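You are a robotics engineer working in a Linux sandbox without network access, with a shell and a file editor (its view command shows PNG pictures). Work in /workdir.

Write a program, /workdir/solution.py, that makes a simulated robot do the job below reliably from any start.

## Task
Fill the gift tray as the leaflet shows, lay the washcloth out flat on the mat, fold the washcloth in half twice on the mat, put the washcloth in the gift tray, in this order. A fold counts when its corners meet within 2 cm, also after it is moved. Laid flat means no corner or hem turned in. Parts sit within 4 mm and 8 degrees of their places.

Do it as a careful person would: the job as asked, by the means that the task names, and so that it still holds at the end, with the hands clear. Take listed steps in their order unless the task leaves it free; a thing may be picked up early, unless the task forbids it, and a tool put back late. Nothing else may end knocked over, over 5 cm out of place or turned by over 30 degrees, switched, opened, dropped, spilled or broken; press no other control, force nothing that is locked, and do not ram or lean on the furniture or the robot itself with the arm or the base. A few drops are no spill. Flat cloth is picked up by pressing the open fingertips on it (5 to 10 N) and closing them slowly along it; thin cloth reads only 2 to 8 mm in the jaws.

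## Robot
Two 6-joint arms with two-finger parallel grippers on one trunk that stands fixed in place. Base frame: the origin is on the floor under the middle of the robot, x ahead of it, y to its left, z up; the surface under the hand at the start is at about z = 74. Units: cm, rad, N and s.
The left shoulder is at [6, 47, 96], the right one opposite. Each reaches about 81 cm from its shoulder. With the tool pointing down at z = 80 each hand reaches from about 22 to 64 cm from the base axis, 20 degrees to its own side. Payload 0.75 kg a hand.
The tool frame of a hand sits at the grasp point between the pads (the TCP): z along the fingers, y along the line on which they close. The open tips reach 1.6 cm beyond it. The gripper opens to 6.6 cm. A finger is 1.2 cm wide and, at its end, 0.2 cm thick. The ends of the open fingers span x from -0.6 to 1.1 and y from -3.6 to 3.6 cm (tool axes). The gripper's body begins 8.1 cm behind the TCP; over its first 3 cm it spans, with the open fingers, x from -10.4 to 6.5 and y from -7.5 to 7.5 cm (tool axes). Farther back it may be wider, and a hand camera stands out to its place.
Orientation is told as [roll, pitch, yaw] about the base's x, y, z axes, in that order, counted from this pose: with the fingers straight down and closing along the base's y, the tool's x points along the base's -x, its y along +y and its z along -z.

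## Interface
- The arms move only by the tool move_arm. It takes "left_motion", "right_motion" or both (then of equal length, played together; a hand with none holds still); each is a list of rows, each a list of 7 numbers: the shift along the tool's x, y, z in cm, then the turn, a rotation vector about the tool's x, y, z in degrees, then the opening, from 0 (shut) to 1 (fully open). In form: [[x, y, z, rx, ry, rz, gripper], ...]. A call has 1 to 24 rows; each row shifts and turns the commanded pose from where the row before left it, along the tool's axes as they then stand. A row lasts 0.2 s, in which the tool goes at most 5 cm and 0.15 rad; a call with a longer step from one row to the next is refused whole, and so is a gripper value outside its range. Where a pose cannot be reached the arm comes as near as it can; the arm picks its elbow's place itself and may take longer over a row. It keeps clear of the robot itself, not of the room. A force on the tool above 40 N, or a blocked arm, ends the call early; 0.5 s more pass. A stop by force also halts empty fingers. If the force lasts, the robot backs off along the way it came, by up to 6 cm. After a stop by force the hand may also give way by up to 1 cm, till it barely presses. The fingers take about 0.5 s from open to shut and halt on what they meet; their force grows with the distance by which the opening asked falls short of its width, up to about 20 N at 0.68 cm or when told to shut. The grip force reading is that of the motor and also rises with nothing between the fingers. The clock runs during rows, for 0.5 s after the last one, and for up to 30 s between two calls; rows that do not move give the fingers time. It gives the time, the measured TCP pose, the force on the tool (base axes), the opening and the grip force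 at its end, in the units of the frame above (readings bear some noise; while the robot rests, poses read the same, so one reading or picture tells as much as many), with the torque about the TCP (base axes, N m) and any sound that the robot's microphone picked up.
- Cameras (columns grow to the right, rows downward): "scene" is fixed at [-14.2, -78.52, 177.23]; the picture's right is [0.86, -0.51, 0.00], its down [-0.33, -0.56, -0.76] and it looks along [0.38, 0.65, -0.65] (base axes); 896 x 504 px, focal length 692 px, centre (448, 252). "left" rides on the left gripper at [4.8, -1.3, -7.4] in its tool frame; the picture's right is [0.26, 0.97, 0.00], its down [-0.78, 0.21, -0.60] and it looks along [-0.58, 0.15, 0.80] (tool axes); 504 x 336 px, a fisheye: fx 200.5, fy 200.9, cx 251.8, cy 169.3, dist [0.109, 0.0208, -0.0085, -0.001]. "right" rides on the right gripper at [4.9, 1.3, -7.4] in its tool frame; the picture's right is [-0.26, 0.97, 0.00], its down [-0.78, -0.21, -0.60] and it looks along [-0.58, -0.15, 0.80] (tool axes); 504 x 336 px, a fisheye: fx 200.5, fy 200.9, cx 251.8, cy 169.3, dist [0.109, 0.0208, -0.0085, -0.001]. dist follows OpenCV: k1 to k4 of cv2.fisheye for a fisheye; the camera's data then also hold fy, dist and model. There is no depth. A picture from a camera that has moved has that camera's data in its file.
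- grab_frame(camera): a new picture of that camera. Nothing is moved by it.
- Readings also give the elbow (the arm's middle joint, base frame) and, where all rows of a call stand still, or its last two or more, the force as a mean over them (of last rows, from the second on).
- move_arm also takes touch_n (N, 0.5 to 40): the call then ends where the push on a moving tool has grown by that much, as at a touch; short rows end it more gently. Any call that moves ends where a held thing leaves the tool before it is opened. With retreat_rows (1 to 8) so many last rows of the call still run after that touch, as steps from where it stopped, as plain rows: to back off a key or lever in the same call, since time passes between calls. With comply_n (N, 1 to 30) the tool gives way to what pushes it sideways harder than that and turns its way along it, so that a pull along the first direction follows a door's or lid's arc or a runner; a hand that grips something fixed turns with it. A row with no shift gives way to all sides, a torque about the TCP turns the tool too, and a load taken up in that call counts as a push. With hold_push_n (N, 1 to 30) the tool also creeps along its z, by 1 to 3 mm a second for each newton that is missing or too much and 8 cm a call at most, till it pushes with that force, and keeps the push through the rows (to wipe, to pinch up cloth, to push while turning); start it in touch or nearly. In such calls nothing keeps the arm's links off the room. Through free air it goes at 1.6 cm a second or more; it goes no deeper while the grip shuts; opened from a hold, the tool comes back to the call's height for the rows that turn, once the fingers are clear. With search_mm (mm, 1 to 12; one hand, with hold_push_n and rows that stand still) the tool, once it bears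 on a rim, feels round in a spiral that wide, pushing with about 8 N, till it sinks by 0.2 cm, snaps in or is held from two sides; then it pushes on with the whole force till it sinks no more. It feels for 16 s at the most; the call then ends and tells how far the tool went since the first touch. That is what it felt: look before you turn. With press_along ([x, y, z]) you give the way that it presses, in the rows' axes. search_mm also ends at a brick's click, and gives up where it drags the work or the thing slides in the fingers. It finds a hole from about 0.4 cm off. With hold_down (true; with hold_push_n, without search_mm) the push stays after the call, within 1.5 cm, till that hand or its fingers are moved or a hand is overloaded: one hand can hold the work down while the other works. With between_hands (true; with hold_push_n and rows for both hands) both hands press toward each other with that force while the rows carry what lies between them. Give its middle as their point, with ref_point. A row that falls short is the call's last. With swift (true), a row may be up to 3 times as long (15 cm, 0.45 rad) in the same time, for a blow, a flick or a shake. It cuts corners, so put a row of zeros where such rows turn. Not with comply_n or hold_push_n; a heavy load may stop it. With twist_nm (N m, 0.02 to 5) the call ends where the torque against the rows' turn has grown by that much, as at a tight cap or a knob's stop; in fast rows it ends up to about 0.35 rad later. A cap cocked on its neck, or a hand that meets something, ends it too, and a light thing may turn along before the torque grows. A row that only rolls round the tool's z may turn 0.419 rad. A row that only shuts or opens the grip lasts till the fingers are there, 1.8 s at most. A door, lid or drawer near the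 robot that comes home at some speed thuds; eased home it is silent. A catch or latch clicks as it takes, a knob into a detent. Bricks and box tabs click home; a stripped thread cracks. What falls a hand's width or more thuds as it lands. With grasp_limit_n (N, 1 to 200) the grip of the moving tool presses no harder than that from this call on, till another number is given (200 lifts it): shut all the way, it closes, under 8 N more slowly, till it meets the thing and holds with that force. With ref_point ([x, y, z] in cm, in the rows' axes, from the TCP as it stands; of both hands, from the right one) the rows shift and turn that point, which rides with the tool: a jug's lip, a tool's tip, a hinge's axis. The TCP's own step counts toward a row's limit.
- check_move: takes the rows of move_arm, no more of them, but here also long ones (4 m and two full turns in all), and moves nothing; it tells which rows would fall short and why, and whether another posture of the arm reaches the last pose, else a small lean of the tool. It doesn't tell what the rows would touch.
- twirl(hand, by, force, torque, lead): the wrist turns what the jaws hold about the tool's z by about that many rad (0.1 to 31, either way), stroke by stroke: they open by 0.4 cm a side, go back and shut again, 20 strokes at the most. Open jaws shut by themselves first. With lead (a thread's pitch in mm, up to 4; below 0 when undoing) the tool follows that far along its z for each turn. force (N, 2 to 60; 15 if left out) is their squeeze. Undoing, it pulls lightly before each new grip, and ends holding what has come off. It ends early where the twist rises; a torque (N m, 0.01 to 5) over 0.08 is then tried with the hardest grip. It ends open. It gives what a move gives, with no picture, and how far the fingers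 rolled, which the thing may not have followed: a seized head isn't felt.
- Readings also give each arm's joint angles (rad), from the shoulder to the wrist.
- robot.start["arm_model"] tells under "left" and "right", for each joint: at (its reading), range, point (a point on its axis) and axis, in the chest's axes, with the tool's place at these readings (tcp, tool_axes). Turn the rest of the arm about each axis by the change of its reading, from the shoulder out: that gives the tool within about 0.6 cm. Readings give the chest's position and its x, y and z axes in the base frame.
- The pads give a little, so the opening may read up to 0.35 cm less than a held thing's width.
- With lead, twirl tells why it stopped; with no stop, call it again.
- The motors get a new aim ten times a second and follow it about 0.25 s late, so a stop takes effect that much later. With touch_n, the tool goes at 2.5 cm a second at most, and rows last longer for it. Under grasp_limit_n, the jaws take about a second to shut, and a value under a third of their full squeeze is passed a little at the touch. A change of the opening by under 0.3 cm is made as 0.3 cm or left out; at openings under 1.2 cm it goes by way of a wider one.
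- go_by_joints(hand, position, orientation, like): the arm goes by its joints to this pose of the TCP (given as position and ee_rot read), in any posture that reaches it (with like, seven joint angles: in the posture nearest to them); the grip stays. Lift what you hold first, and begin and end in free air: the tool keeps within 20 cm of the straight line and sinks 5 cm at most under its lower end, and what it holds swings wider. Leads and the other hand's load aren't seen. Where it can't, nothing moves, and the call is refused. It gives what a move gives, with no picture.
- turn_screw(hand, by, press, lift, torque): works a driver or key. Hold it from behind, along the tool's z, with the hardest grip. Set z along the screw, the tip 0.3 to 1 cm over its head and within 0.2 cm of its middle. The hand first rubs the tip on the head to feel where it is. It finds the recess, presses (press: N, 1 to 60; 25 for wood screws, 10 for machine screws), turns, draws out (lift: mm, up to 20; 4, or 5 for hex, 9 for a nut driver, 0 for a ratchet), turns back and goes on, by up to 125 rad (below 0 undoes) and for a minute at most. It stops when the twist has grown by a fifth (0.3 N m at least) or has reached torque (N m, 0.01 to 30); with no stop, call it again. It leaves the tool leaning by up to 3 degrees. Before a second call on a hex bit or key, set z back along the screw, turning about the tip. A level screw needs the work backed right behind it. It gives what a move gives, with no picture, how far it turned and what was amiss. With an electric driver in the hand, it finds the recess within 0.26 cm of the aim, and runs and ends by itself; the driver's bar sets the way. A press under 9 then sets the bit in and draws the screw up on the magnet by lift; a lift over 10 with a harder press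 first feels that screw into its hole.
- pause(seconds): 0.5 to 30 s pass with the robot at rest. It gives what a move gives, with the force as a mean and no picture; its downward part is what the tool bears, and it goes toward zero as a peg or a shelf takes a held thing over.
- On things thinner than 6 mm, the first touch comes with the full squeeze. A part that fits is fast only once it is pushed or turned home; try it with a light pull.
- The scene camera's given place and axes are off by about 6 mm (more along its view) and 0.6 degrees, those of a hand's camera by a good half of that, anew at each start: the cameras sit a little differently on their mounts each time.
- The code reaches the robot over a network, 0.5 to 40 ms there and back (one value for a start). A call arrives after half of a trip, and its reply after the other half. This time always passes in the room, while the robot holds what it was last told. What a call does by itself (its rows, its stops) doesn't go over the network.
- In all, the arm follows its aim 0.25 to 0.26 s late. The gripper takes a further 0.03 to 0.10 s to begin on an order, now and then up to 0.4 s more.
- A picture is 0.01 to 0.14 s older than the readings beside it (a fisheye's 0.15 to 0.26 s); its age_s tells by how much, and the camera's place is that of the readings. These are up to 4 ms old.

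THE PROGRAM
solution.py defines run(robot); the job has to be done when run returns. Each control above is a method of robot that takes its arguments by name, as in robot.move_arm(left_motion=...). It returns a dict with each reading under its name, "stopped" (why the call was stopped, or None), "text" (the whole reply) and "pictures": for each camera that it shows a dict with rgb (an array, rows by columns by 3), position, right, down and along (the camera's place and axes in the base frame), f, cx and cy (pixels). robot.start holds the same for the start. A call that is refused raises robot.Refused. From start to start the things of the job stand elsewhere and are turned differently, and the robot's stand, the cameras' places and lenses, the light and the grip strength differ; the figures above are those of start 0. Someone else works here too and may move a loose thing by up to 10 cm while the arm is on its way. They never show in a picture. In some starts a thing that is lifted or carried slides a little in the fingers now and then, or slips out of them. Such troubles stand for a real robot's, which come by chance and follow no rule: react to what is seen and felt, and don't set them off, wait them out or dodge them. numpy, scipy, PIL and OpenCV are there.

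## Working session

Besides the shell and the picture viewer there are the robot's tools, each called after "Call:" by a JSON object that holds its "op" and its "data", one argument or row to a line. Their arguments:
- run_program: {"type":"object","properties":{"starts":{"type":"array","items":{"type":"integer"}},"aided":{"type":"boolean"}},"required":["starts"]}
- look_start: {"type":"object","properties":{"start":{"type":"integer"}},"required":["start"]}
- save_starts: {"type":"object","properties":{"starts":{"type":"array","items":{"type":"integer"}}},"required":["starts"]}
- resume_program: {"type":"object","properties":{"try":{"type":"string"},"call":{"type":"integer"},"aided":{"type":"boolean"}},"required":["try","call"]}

Start 0 reads:
time: 0.0
left_position: [38.78, 26.33, 99.33]
left_ee_rot: [0.01, 0.017, -0.002]
left_contact_force: [-0.2, 0.7, 0.3]
left_ft_torque: [-0.01, 0.0, 0.03]
left_gripper_width: 6.61
left_gripper_force: 0.1
left_joint angles: [0.562, 0.129, 0.0, 1.634, 0.002, 1.401, 0.56]
left_elbow: [14.2, 41.8, 125.0]
right_position: [28.4, -5.02, 105.8]
right_ee_rot: [-0.019, 0.012, 0.009]
right_contact_force: [0.1, 0.4, -0.2]
right_ft_torque: [0.02, 0.0, -0.01]
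right_gripper_width: 6.61
right_gripper_force: 0.0
right_joint angles: [1.08, 0.456, 0.0, 0.932, 0.002, 1.777, 1.072]
right_elbow: [14.72, -30.69, 120.31]
chest position: [-0.0, -0.01, 96.0]
chest axes: [[1.0, 0.0, 0.0], [0.0, 1.0, 0.0], [0.0, 0.0, 1.0]]
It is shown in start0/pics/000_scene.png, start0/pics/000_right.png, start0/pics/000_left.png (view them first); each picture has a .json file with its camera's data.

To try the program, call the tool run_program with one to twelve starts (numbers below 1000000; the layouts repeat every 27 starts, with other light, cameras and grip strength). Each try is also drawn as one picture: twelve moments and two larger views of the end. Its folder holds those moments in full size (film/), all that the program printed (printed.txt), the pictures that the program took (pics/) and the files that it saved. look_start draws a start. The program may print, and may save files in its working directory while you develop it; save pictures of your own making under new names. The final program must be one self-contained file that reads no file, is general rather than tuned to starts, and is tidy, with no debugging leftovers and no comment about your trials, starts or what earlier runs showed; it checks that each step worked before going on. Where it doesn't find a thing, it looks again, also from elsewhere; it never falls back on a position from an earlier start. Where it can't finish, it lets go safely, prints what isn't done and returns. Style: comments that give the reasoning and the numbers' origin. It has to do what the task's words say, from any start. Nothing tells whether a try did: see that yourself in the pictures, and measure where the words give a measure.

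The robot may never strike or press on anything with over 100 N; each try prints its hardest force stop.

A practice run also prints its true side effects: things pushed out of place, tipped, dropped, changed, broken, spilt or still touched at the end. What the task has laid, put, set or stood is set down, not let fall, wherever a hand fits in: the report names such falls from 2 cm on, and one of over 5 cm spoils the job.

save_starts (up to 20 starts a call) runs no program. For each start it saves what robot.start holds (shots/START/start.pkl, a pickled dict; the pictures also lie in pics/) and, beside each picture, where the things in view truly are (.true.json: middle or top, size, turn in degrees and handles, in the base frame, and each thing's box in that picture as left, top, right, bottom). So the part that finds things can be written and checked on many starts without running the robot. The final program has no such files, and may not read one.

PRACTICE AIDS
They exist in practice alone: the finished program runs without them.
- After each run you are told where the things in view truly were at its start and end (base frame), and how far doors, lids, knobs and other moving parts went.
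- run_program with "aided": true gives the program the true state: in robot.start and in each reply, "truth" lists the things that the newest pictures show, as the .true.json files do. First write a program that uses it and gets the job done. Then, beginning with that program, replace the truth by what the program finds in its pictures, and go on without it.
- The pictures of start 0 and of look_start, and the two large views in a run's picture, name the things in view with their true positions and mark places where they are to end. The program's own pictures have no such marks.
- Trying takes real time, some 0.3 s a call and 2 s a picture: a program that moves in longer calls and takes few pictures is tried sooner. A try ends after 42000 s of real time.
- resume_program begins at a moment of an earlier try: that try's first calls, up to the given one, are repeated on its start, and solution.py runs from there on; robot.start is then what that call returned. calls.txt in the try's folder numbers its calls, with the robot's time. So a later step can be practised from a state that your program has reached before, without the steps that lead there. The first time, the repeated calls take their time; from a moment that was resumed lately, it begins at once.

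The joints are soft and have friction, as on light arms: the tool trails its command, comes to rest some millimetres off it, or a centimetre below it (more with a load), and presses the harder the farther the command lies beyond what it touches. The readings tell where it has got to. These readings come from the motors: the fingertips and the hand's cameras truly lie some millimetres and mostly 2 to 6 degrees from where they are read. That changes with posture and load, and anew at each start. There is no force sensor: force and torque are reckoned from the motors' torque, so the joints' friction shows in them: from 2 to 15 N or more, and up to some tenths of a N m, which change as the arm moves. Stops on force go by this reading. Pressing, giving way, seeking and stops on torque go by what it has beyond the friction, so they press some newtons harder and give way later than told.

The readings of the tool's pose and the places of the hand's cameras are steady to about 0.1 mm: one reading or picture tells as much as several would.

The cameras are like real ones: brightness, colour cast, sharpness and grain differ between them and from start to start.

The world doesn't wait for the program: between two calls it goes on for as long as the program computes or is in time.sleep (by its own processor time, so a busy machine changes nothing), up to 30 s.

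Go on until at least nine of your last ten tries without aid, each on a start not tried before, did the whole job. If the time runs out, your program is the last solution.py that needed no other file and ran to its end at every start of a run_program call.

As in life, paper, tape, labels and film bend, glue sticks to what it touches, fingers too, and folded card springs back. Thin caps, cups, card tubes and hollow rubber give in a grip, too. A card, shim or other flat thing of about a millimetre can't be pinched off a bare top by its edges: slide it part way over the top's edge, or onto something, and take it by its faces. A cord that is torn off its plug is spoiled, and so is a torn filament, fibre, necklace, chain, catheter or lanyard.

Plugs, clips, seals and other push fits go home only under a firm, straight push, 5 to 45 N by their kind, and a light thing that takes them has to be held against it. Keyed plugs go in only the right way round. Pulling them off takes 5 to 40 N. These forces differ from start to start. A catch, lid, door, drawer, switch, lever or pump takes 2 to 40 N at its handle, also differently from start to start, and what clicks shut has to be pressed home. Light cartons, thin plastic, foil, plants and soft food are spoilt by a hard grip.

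```bash
cd /workdir; ls -laR . | head -50; cat start0/pics/*.json; nproc; free -g; python3 -c "import cv2, scipy, numpy; print(cv2.__version__, scipy.__version__, numpy.__version__)"; pip list 2>/dev/null
```

```text
.:
total 16
drwxr-xr-x  4 agent agent 4096 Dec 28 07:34 .
drwxr-xr-x 22 root  root  4096 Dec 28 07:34 ..
drwxr-xr-x  2 agent agent 4096 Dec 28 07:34 pics
drwxr-xr-x  3 agent agent 4096 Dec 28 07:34 start0

./pics:
total 8
drwxr-xr-x 2 agent agent 4096 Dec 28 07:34 .
drwxr-xr-x 4 agent agent 4096 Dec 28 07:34 ..

./start0:
total 12
drwxr-xr-x 3 agent agent 4096 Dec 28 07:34 .
drwxr-xr-x 4 agent agent 4096 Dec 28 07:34 ..
drwxr-xr-x 2 agent agent 4096 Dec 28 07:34 pics

./start0/pics:
total 1032
drwxr-xr-x 2 agent agent   4096 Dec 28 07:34 .
drwxr-xr-x 3 agent agent   4096 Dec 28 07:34 ..
-rw-r--r-- 1 agent agent    270 Jan  1  1970 000_left.json
-rw-r--r-- 1 agent agent 256426 Jan  1  1970 000_left.png
-rw-r--r-- 1 agent agent    271 Jan  1  1970 000_right.json
-rw-r--r-- 1 agent agent 225177 Jan  1  1970 000_right.png
-rw-r--r-- 1 agent agent    196 Jan  1  1970 000_scene.json
-rw-r--r-- 1 agent agent 550605 Jan  1  1970 000_scene.png
{"position": [34.03, 25.0, 106.79], "right": [-0.2549, 0.9669, 0.0154], "down": [0.7879, 0.1984, 0.5829], "along": [0.5605, 0.1608, -0.8124], "f": 200.5, "cx": 251.8, "cy": 169.3, "fy": 200.9, "dist": [0.109, 0.0208, -0.0085, -0.001], "model": "fisheye", "age_s": 0.227}{"position": [23.61, -3.65, 113.26], "right": [0.247, 0.9688, -0.0228], "down": [0.7855, -0.1863, 0.5901], "along": [0.5674, -0.1637, -0.807], "f": 200.5, "cx": 251.8, "cy": 169.3, "fy": 200.9, "dist": [0.109, 0.0208, -0.0085, -0.001], "model": "fisheye", "age_s": 0.221}{"position": [-14.2, -78.52, 177.23], "right": [0.8608, -0.509, 0.0], "down": [-0.3334, -0.5637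, -0.7557], "along": [0.3847, 0.6505, -0.6549], "f": 692.4, "cx": 448.0, "cy": 252.0, "age_s": 0.019}2
               total        used        free      shared  buff/cache   available
Mem:               3           0           3           0           0           3
Swap:              0           0           0
4.12.0 1.16.1 2.3.5
```

View /workdir/start0/pics/000_scene.png

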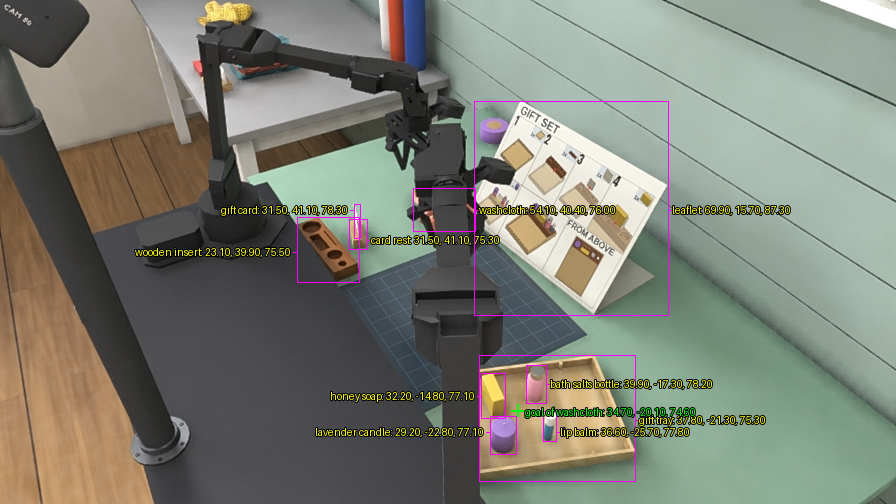

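View /workdir/start0/pics/000_right.png

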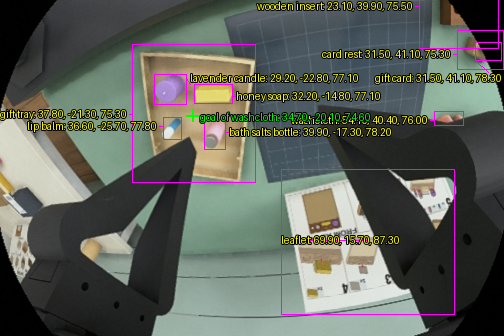

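View /workdir/start0/pics/000_left.png

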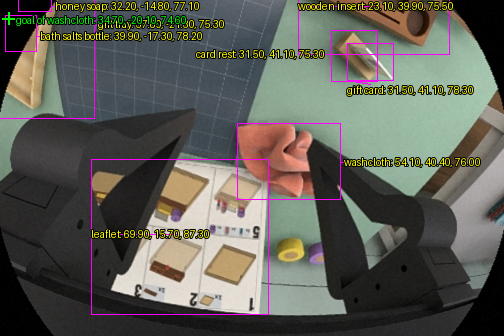

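Call:
{"op": "save_starts", "data": {
  "starts": [0,1,2,3,4,5,6,7,8,9,10,11,12,13,14,15,16,17,18,19]
}}

```text
shots/0: start.pkl, pics/000_scene.true.json, pics/000_right.true.json, pics/000_left.true.json
shots/1: start.pkl, pics/000_scene.true.json, pics/000_right.true.json, pics/000_left.true.json
shots/2: start.pkl, pics/000_scene.true.json, pics/000_right.true.json, pics/000_left.true.json
shots/3: start.pkl, pics/000_scene.true.json, pics/000_right.true.json, pics/000_left.true.json
shots/4: start.pkl, pics/000_scene.true.json, pics/000_right.true.json, pics/000_left.true.json
shots/5: start.pkl, pics/000_scene.true.json, pics/000_right.true.json, pics/000_left.true.json
shots/6: start.pkl, pics/000_scene.true.json, pics/000_right.true.json, pics/000_left.true.json
shots/7: start.pkl, pics/000_scene.true.json, pics/000_right.true.json, pics/000_left.true.json
shots/8: start.pkl, pics/000_scene.true.json, pics/000_right.true.json, pics/000_left.true.json
shots/9: start.pkl, pics/000_scene.true.json, pics/000_right.true.json, pics/000_left.true.json
shots/10: start.pkl, pics/000_scene.true.json, pics/000_right.true.json, pics/000_left.true.json
shots/11: start.pkl, pics/000_scene.true.json, pics/000_right.true.json, pics/000_left.true.json
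shots/12: start.pkl, pics/000_scene.true.json, pics/000_right.true.json, pics/000_left.true.json
shots/13: start.pkl, pics/000_scene.true.json, pics/000_right.true.json, pics/000_left.true.json
shots/14: start.pkl, pics/000_scene.true.json, pics/000_right.true.json, pics/000_left.true.json
shots/15: start.pkl, pics/000_scene.true.json, pics/000_right.true.json, pics/000_left.true.json
shots/16: start.pkl, pics/000_scene.true.json, pics/000_right.true.json, pics/000_left.true.json
shots/17: start.pkl, pics/000_scene.true.json, pics/000_right.true.json, pics/000_left.true.json
shots/18: start.pkl, pics/000_scene.true.json, pics/000_right.true.json, pics/000_left.true.json
shots/19: start.pkl, pics/000_scene.true.json, pics/000_right.true.json, pics/000_left.true.json
```

Call:
{"op": "save_starts", "data": {
  "starts": [20,21,22,23,24,25,26,27,28,29,30,31,32,33,34,35,36,37,38,39]
}}

```text
shots/20: start.pkl, pics/000_scene.true.json, pics/000_right.true.json, pics/000_left.true.json
shots/21: start.pkl, pics/000_scene.true.json, pics/000_right.true.json, pics/000_left.true.json
shots/22: start.pkl, pics/000_scene.true.json, pics/000_right.true.json, pics/000_left.true.json
shots/23: start.pkl, pics/000_scene.true.json, pics/000_right.true.json, pics/000_left.true.json
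shots/24: start.pkl, pics/000_scene.true.json, pics/000_right.true.json, pics/000_left.true.json
shots/25: start.pkl, pics/000_scene.true.json, pics/000_right.true.json, pics/000_left.true.json
shots/26: start.pkl, pics/000_scene.true.json, pics/000_right.true.json, pics/000_left.true.json
shots/27: start.pkl, pics/000_scene.true.json, pics/000_right.true.json, pics/000_left.true.json
shots/28: start.pkl, pics/000_scene.true.json, pics/000_right.true.json, pics/000_left.true.json
shots/29: start.pkl, pics/000_scene.true.json, pics/000_right.true.json, pics/000_left.true.json
shots/30: start.pkl, pics/000_scene.true.json, pics/000_right.true.json, pics/000_left.true.json
shots/31: start.pkl, pics/000_scene.true.json, pics/000_right.true.json, pics/000_left.true.json
shots/32: start.pkl, pics/000_scene.true.json, pics/000_right.true.json, pics/000_left.true.json
shots/33: start.pkl, pics/000_scene.true.json, pics/000_right.true.json, pics/000_left.true.json
shots/34: start.pkl, pics/000_scene.true.json, pics/000_right.true.json, pics/000_left.true.json
shots/35: start.pkl, pics/000_scene.true.json, pics/000_right.true.json, pics/000_left.true.json
shots/36: start.pkl, pics/000_scene.true.json, pics/000_right.true.json, pics/000_left.true.json
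shots/37: start.pkl, pics/000_scene.true.json, pics/000_right.true.json, pics/000_left.true.json
shots/38: start.pkl, pics/000_scene.true.json, pics/000_right.true.json, pics/000_left.true.json
shots/39: start.pkl, pics/000_scene.true.json, pics/000_right.true.json, pics/000_left.true.json
```

```bash
cd /workdir; ls -R shots/0; cat shots/0/pics/000_scene.true.json; python3 -c "
import pickle
d=pickle.load(open('shots/0/start.pkl','rb'))
for k,v in d.items():
    if k=='pictures':
        for c,p in v.items():
            print(c,{a:(b.shape if a=='rgb' else b) for a,b in p.items()})
    else: print(k,repr(v))
"
```

```text
shots/0:
pics
start.pkl

shots/0/pics:
000_left.json
000_left.png
000_left.true.json
000_right.json
000_right.png
000_right.true.json
000_scene.json
000_scene.png
000_scene.true.json
{"time_s": 0.0, "things": [{"name": "gift tray", "centre": [37.8, -21.3, 75.3], "size": [21.2, 27.6, 2.4], "yaw": -111.0, "tilt": 0, "foot_top_z": [74.0, 76.6], "box": [479, 355, 635, 481]}, {"name": "wooden insert", "centre": [23.1, 39.9, 75.5], "size": [19.8, 5.8, 3.0], "yaw": -87.0, "tilt": 0, "foot_top_z": [74.0, 77.0], "box": [297, 217, 359, 282]}, {"name": "lavender candle", "centre": [29.2, -22.8, 77.1], "size": [4.2, 4.2, 5.0], "yaw": -111.0, "tilt": 0, "foot_top_z": [74.6, 79.6], "box": [490, 416, 516, 454]}, {"name": "bath salts bottle", "centre": [39.9, -17.3, 78.2], "size": [3.2, 3.2, 7.2], "yaw": -111.0, "tilt": 0, "foot_top_z": [74.6, 81.9], "box": [526, 365, 546, 403]}, {"name": "lip balm", "centre": [36.6, -25.7, 77.8], "size": [1.7, 1.7, 6.4], "yaw": -111.0, "tilt": 0, "foot_top_z": [74.6, 81.0], "box": [543, 411, 556, 441]}, {"name": "honey soap", "centre": [32.2, -14.8, 77.1], "size": [6.0, 2.2, 4.8], "yaw": -103.0, "tilt": 0, "foot_top_z": [74.6, 79.5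], "box": [481, 373, 505, 418]}, {"name": "gift card", "centre": [31.5, 41.1, 78.3], "size": [6.0, 0.3, 7.0], "yaw": -108.0, "tilt": 0, "foot_top_z": [74.8, 81.8], "box": [354, 204, 360, 238]}, {"name": "washcloth", "centre": [54.1, 40.4, 76.0], "corners": [[49.6, 26.5, 74.5], [61.4, 36.1, 75.3], [60.5, 52.9, 75.4], [50.1, 48.1, 76.1]], "top_z": 80.1, "own_corners": [[51.6, 42.2, 74.3], [49.6, 26.5, 74.5], [63.5, 39.9, 74.3], [60.8, 49.1, 74.3]], "lies_open": 0.35, "box": [413, 188, 475, 231]}, {"name": "mat", "top": [39.4, 9.0, 74.2], "size": [38.0, 38.0], "yaw": -90.0}, {"name": "gift tray", "top": [34.7, -20.1, 74.6], "size": [19.6, 19.4], "yaw": -111.0}, {"name": "card rest", "centre": [31.5, 41.1, 75.3], "size": [7.4, 3.2, 2.6], "yaw": -108.0, "tilt": 0, "foot_top_z": [74.0, 76.6], "box": [349, 219, 367, 249]}, {"name": "leaflet", "centre": [69.9, 15.7, 87.3], "size": [42.0, 19.3, 26.5], "yaw": -83.0, "tilt": 0, "foot_top_z": [74.0, 100.5], "box": [474, 101, 668, 315]}]}stopped None
text 'time: 0.0\nleft_position: [38.78, 26.33, 99.33]\nleft_ee_rot: [0.01, 0.017, -0.002]\nleft_contact_force: [-0.2, 0.7, 0.3]\nleft_ft_torque: [-0.01, 0.0, 0.03]\nleft_gripper_width: 6.61\nleft_gripper_force: 0.1\nleft_joint angles: [0.562, 0.129, 0.0, 1.634, 0.002, 1.401, 0.56]\nleft_elbow: [14.2, 41.8, 125.0]\nright_position: [28.4, -5.02, 105.8]\nright_ee_rot: [-0.019, 0.012, 0.009]\nright_contact_force: [0.1, 0.4, -0.2]\nright_ft_torque: [0.02, 0.0, -0.01]\nright_gripper_width: 6.61\nright_gripper_force: 0.0\nright_joint angles: [1.08, 0.456, 0.0, 0.932, 0.002, 1.777, 1.072]\nright_elbow: [14.72, -30.69, 120.31]\nchest position: [-0.0, -0.01, 96.0]\nchest axes: [[1.0, 0.0, 0.0], [0.0, 1.0, 0.0], [0.0, 0.0, 1.0]]'
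time 0.0
left_position [38.78, 26.33, 99.33]
left_ee_rot [0.01, 0.017, -0.002]
left_contact_force [-0.2, 0.7, 0.3]
left_ft_torque [-0.01, 0.0, 0.03]
left_gripper_width 6.61
left_gripper_force 0.1
left_joint angles [0.562, 0.129, 0.0, 1.634, 0.002, 1.401, 0.56]
left_elbow [14.2, 41.8, 125.0]
right_position [28.4, -5.02, 105.8]
right_ee_rot [-0.019, 0.012, 0.009]
right_contact_force [0.1, 0.4, -0.2]
right_ft_torque [0.02, 0.0, -0.01]
right_gripper_width 6.61
right_gripper_force 0.0
right_joint angles [1.08, 0.456, 0.0, 0.932, 0.002, 1.777, 1.072]
right_elbow [14.72, -30.69, 120.31]
chest position [-0.0, -0.01, 96.0]
chest axes [[1.0, 0.0, 0.0], [0.0, 1.0, 0.0], [0.0, 0.0, 1.0]]
scene {'position': array([-14.2 , -78.52, 177.23]), 'right': array([ 0.8608, -0.509 ,  0.    ]), 'down': array([-0.3334, -0.5637, -0.7557]), 'along': array([ 0.3847,  0.6505, -0.6549]), 'f': 692.4, 'cx': 448.0, 'cy': 252.0, 'age_s': 0.019, 'rgb': (504, 896, 3)}
right {'position': array([ 23.61,  -3.65, 113.26]), 'right': array([ 0.247 ,  0.9688, -0.0228]), 'down': array([ 0.7855, -0.1863,  0.5901]), 'along': array([ 0.5674, -0.1637, -0.807 ]), 'f': 200.5, 'cx': 251.8, 'cy': 169.3, 'fy': 200.9, 'dist': array([ 0.109 ,  0.0208, -0.0085, -0.001 ]), 'model': 'fisheye', 'age_s': 0.221, 'rgb': (336, 504, 3)}
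left {'position': array([ 34.03,  25.  , 106.79]), 'right': array([-0.2549,  0.9669,  0.0154]), 'down': array([0.7879, 0.1984, 0.5829]), 'along': array([ 0.5605,  0.1608, -0.8124]), 'f': 200.5, 'cx': 251.8, 'cy': 169.3, 'fy': 200.9, 'dist': array([ 0.109 ,  0.0208, -0.0085, -0.001 ]), 'model': 'fisheye', 'age_s': 0.227, 'rgb': (336, 504, 3)}
arm_model {'left': {'at': [0.56235, 0.12828, 0.0, 1.6338, 0.00105, 1.40132, 0.55938], 'range': [[-3.05433, 3.05433], [-1.81514, 1.22173], [0.0, 0.0], [0.03491, 3.10669], [-3.05433, 3.05433], [-1.8326, 2.19911], [-3.05433, 3.05433]], 'point': [[6.0, 47.0, -4.8], [6.0, 47.0, 0.0], [6.0, 47.0, 0.0], [14.24, 41.8, 28.99], [30.86, 31.34, 25.19], [39.16, 26.1, 23.29], [38.96, 26.21, 12.82]], 'axis': [[0.0, 0.0, -1.0], [0.5331, 0.8461, 0.0], [0.0, 0.0, 0.0], [0.5331, 0.8461, 0.0], [-0.8306, 0.5234, 0.1901], [0.5329, 0.8462, -0.0011], [0.019, -0.0106, 0.9998]], 'slides': [False, False, False, False, False, False, False], 'tcp': [38.79, 26.32, 3.32], 'tool_axes': [[-0.9998, 0.0017, 0.0182], [0.0019, 0.9999, 0.0106], [-0.0182, 0.0106, -0.9998]]}, 'right': {'at': [1.08001, 0.45518, 0.0, 0.9327, 0.00157, 1.77709, 1.07111], 'range': [[-3.05433, 3.05433], [-1.81514, 1.22173], [0.0, 0.0], [0.03491, 3.10669], [-3.05433, 3.05433], [-1.8326, 2.19911], [-3.05433, 3.05433]], 'point': [[6.0, -47.0, -4.81], [6.0, -47.0, 0.0], [6.0, -47.0, 0.0], [14.74, -30.65, 24.33], [24.01, -13.31, 27.96], [28.64, -4.63, 29.78], [28.51, -4.84, 19.31]], 'axis': [[0.0, 0.0, 1.0], [-0.8819, 0.4714, 0.0], [0.0, 0.0, 0.0], [-0.8819, 0.4714, 0.0], [0.4635, 0.8672, 0.1819], [-0.8821, 0.4711, 0.0015], [-0.0123, -0.0199, -0.9997]], 'slides': [False, False, False, False, False, False, False], 'tcp': [28.4, -5.03, 9.81], 'tool_axes': [[-0.9999, -0.0083, 0.0117], [-0.0086, 0.9998,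 -0.0198], [-0.0115, -0.0199, -0.9997]]}}
```

```bash
cd /workdir; mkdir -p dev; cat > dev/mont.py <<'E'
import sys,pickle,numpy as np,cv2
def load(s): return pickle.load(open(f'/workdir/shots/{s}/start.pkl','rb'))
if __name__=='__main__':
    for k in range(0,27,6):
        ims=[]
        for s in range(k,k+6):
            im=load(s)['scene']['rgb'][:,:,::-1].copy()
            cv2.putText(im,str(s),(10,490),0,1,(0,255,255),2)
            ims.append(im)
        cv2.imwrite(f'/workdir/dev/m{k}.png',np.vstack([np.hstack(ims[i:i+2]) for i in (0,2,4)]))
E
python3 dev/mont.py; python3 - <<'E'
import json
for s in range(30):
    t=json.load(open(f'/workdir/shots/{s}/pics/000_scene.true.json'))['things']
    print('==',s)
    for a in t:
        if a['name']=='washcloth': print('   ',a['name'],a['centre'],a['top_z'],a['lies_open'],a['own_corners'])
        else: print('   ',a['name'],a.get('centre',a.get('top')),a['size'],a['yaw'],a.get('tilt'))
    if s>7: break
E
```

```text
== 0
    gift tray [37.8, -21.3, 75.3] [21.2, 27.6, 2.4] -111.0 0
    wooden insert [23.1, 39.9, 75.5] [19.8, 5.8, 3.0] -87.0 0
    lavender candle [29.2, -22.8, 77.1] [4.2, 4.2, 5.0] -111.0 0
    bath salts bottle [39.9, -17.3, 78.2] [3.2, 3.2, 7.2] -111.0 0
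    lip balm [36.6, -25.7, 77.8] [1.7, 1.7, 6.4] -111.0 0
    honey soap [32.2, -14.8, 77.1] [6.0, 2.2, 4.8] -103.0 0
    gift card [31.5, 41.1, 78.3] [6.0, 0.3, 7.0] -108.0 0
    washcloth [54.1, 40.4, 76.0] 80.1 0.35 [[51.6, 42.2, 74.3], [49.6, 26.5, 74.5], [63.5, 39.9, 74.3], [60.8, 49.1, 74.3]]
    mat [39.4, 9.0, 74.2] [38.0, 38.0] -90.0 None
    gift tray [34.7, -20.1, 74.6] [19.6, 19.4] -111.0 None
    card rest [31.5, 41.1, 75.3] [7.4, 3.2, 2.6] -108.0 0
    leaflet [69.9, 15.7, 87.3] [42.0, 19.3, 26.5] -83.0 0
== 1
    gift tray [40.0, -38.2, 75.2] [21.2, 27.6, 2.4] -88.0 0
    wooden insert [28.0, 31.2, 75.5] [19.8, 5.8, 3.0] -89.0 0
    lavender candle [32.7, -43.0, 77.0] [4.2, 4.2, 5.0] -88.0 0
    bath salts bottle [40.4, -33.7, 78.1] [3.2, 3.2, 7.2] -88.0 0
    lip balm [40.7, -42.7, 77.7] [1.7, 1.7, 6.4] -88.0 0
    honey soap [32.4, -34.5, 76.9] [6.0, 2.2, 4.8] -80.0 0
    gift card [38.0, 21.9, 78.3] [6.0, 0.3, 7.0] -63.0 0
    washcloth [50.0, 19.1, 76.3] 80.8 0.28 [[49.2, 20.4, 74.3], [41.5, 13.3, 74.4], [58.6, 16.4, 74.6], [59.7, 24.1, 74.3]]
    mat [44.4, -6.0, 74.2] [38.0, 38.0] -90.0 None
    gift tray [36.7, -38.4, 74.5] [19.6, 19.4] -88.0 None
    card rest [38.0, 21.9, 75.3] [7.4, 3.2, 2.6] -63.0 0
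== 2
    gift tray [42.8, -43.3, 75.2] [21.2, 27.6, 2.4] 2.0 0
    wooden insert [23.2, 37.4, 75.5] [19.8, 5.8, 3.0] 91.0 0
    lavender candle [47.6, -50.6, 77.0] [4.2, 4.2, 5.0] 2.0 0
    bath salts bottle [38.3, -43.0, 78.1] [3.2, 3.2, 7.2] 2.0 0
    lip balm [47.3, -42.6, 77.7] [1.7, 1.7, 6.4] 2.0 0
    honey soap [39.1, -50.9, 76.9] [6.0, 2.2, 4.8] 10.0 0
    gift card [38.7, 42.2, 78.3] [6.0, 0.3, 7.0] -93.0 0
    washcloth [47.0, 37.1, 76.2] 80.2 0.3 [[45.1, 38.7, 74.3], [40.2, 27.1, 76.4], [55.8, 33.6, 74.3], [55.8, 42.5, 74.3]]
    mat [39.4, -1.0, 74.2] [38.0, 38.0] -90.0 None
    gift tray [42.9, -46.6, 74.5] [19.6, 19.4] 2.0 None
    leaflet [72.7, -15.5, 87.3] [42.0, 19.3, 26.5] -84.0 0
    card rest [38.7, 42.2, 75.3] [7.4, 3.2, 2.6] -93.0 0
== 3
    gift tray [38.8, -28.6, 75.3] [21.2, 27.6, 2.4] -154.0 0
    wooden insert [25.4, 30.3, 75.5] [19.8, 5.8, 3.0] -87.0 0
    lavender candle [31.5, -23.9, 77.2] [4.2, 4.2, 5.0] -154.0 0
    bath salts bottle [43.1, -27.1, 78.2] [3.2, 3.2, 7.2] -154.0 0
    lip balm [35.0, -31.1, 77.8] [1.7, 1.7, 6.4] -154.0 0
    honey soap [39.1, -20.1, 77.1] [6.0, 2.2, 4.8] -146.0 0
    gift card [34.7, 33.5, 78.3] [6.0, 0.3, 7.0] -125.0 0
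    washcloth [44.3, 29.6, 76.3] 80.8 0.25 [[43.4, 30.3, 74.2], [37.9, 20.5, 74.5], [51.1, 32.6, 74.9], [52.9, 37.0, 74.3]]
    mat [39.4, -1.0, 74.2] [38.0, 38.0] -90.0 None
    gift tray [37.4, -25.6, 74.7] [19.6, 19.4] -154.0 None
    card rest [34.7, 33.5, 75.3] [7.4, 3.2, 2.6] -125.0 0
== 4
    gift tray [55.7, -30.6, 75.2] [21.2, 27.6, 2.4] -150.0 0
    wooden insert [32.7, 44.0, 75.5] [19.8, 5.8, 3.0] -84.0 0
    lavender candle [48.0, -26.4, 77.0] [4.2, 4.2, 5.0] -150.0 0
    bath salts bottle [59.8, -28.8, 78.1] [3.2, 3.2, 7.2] -150.0 0
    lip balm [52.0, -33.3, 77.7] [1.7, 1.7, 6.4] -150.0 0
    honey soap [55.4, -22.1, 76.9] [6.0, 2.2, 4.8] -142.0 0
    gift card [44.1, 38.5, 78.3] [6.0, 0.3, 7.0] -57.0 0
    washcloth [56.4, 37.8, 76.0] 79.9 0.3 [[54.3, 39.6, 74.3], [48.2, 29.5, 76.9], [63.7, 32.7, 74.3], [67.7, 41.5, 74.3]]
    gift tray [54.0, -27.7, 74.5] [19.6, 19.4] -150.0 None
    card rest [44.1, 38.5, 75.3] [7.4, 3.2, 2.6] -57.0 0
== 5
    gift tray [45.0, -24.3, 75.3] [21.2, 27.6, 2.4] 85.0 1
    wooden insert [28.3, 20.6, 75.7] [19.8, 5.8, 3.0] -87.0 1
    lavender candle [52.8, -20.4, 77.2] [4.2, 4.2, 5.0] 85.0 1
    bath salts bottle [44.1, -28.7, 78.2] [3.2, 3.2, 7.2] 85.0 1
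    lip balm [44.8, -19.8, 77.9] [1.7, 1.7, 6.4] 85.0 1
    honey soap [52.1, -28.9, 77.0] [6.0, 2.2, 4.8] 93.0 1
    gift card [34.2, 39.7, 78.3] [6.0, 0.3, 7.0] -63.0 0
    washcloth [56.3, 35.9, 76.1] 80.4 0.33 [[53.7, 37.8, 74.3], [51.7, 25.0, 75.1], [66.8, 32.1, 74.3], [63.4, 43.7, 74.3]]
    mat [39.4, -1.0, 74.2] [38.0, 38.0] -90.0 None
    gift tray [48.3, -24.5, 74.6] [19.6, 19.4] 85.0 None
    card rest [34.2, 39.7, 75.3] [7.4, 3.2, 2.6] -63.0 0
    leaflet [72.8, -3.0, 87.3] [42.0, 19.3, 26.5] -92.0 0
== 6
    gift tray [36.4, -34.5, 75.3] [21.2, 27.6, 2.4] 23.0 0
    wooden insert [34.5, 20.3, 75.7] [19.8, 5.8, 3.0] -64.0 1
    lavender candle [43.6, -39.6, 77.0] [4.2, 4.2, 5.0] 23.0 0
    bath salts bottle [32.1, -35.8, 78.2] [3.2, 3.2, 7.2] 23.0 0
    lip balm [40.4, -32.3, 77.8] [1.7, 1.7, 6.4] 23.0 0
    honey soap [35.8, -43.0, 76.9] [6.0, 2.2, 4.8] 31.0 0
    gift card [21.9, 31.3, 78.3] [6.0, 0.3, 7.0] -100.0 0
    washcloth [49.2, 31.4, 76.4] 81.2 0.28 [[48.3, 32.3, 74.3], [42.7, 22.3, 74.4], [58.1, 28.3, 75.1], [57.5, 38.1, 74.3]]
    mat [39.4, -1.0, 74.2] [38.0, 38.0] -90.0 None
    gift tray [37.7, -37.5, 74.6] [19.6, 19.4] 23.0 None
    card rest [21.9, 31.3, 75.3] [7.4, 3.2, 2.6] -100.0 0
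    leaflet [72.8, -8.2, 87.3] [42.0, 19.3, 26.5] -94.0 0
== 7
    gift tray [44.0, -43.5, 75.4] [21.2, 27.6, 2.4] -1.0 1
    wooden insert [24.0, 8.3, 75.5] [19.8, 5.8, 3.0] -84.0 0
    lavender candle [48.4, -51.1, 77.1] [4.2, 4.2, 5.0] -1.0 1
    bath salts bottle [39.6, -43.0, 78.3] [3.2, 3.2, 7.2] -1.0 1
    lip balm [48.6, -43.1, 77.9] [1.7, 1.7, 6.4] -1.0 1
    honey soap [39.9, -50.9, 77.0] [6.0, 2.2, 4.8] 7.0 1
    gift card [35.6, 15.7, 78.3] [6.0, 0.3, 7.0] -111.0 0
    washcloth [48.3, 18.1, 76.1] 80.3 0.32 [[45.8, 19.3, 74.3], [45.1, 6.4, 75.4], [58.5, 16.5, 74.3], [54.4, 26.9, 74.3]]
    mat [39.4, -21.0, 74.2] [38.0, 38.0] -90.0 None
    gift tray [44.0, -46.8, 74.6] [19.6, 19.4] -1.0 None
    card rest [35.6, 15.7, 75.3] [7.4, 3.2, 2.6] -111.0 0
    leaflet [71.9, -18.5, 87.3] [42.0, 19.3, 26.5] -92.0 0
== 8
    gift tray [47.2, -35.2, 75.4] [21.2, 27.6, 2.4] 30.0 1
    wooden insert [29.8, 11.8, 75.6] [19.8, 5.8, 3.0] 118.0 1
    lavender candle [54.9, -39.5, 77.1] [4.2, 4.2, 5.0] 30.0 1
    bath salts bottle [43.1, -37.1, 78.2] [3.2, 3.2, 7.2] 30.0 1
    lip balm [50.9, -32.6, 77.9] [1.7, 1.7, 6.4] 30.0 1
    honey soap [47.5, -43.7, 77.0] [6.0, 2.2, 4.8] 38.0 1
    gift card [31.7, 29.1, 78.3] [6.0, 0.3, 7.0] -120.0 0
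    washcloth [51.5, 18.5, 76.4] 81.4 0.29 [[50.0, 19.6, 74.2], [45.7, 8.0, 74.9], [60.7, 17.5, 74.6], [59.5, 25.7, 74.3]]
    mat [39.4, -11.0, 74.2] [38.0, 38.0] -90.0 None
    gift tray [48.9, -38.1, 74.6] [19.6, 19.4] 30.0 None
    card rest [31.7, 29.1, 75.3] [7.4, 3.2, 2.6] -120.0 0
    leaflet [75.9, -7.0, 87.3] [42.0, 19.3, 26.5] -89.0 0Traceback (most recent call last):
  File "/workdir/dev/mont.py", line 7, in <module>
    im=load(s)['scene']['rgb'][:,:,::-1].copy()
       ~~~~~~~^^^^^^^^^
KeyError: 'scene'
```

View /workdir/dev/m0.png

```text
The path /workdir/dev/m0.png does not exist. Please provide a valid path.
```

```bash
cd /workdir; sed -i "s/load(s)\['scene'\]/load(s)['pictures']['scene']/" dev/mont.py; python3 dev/mont.py; ls dev
```

```text
m0.png
m12.png
m18.png
m24.png
m6.png
mont.py
```

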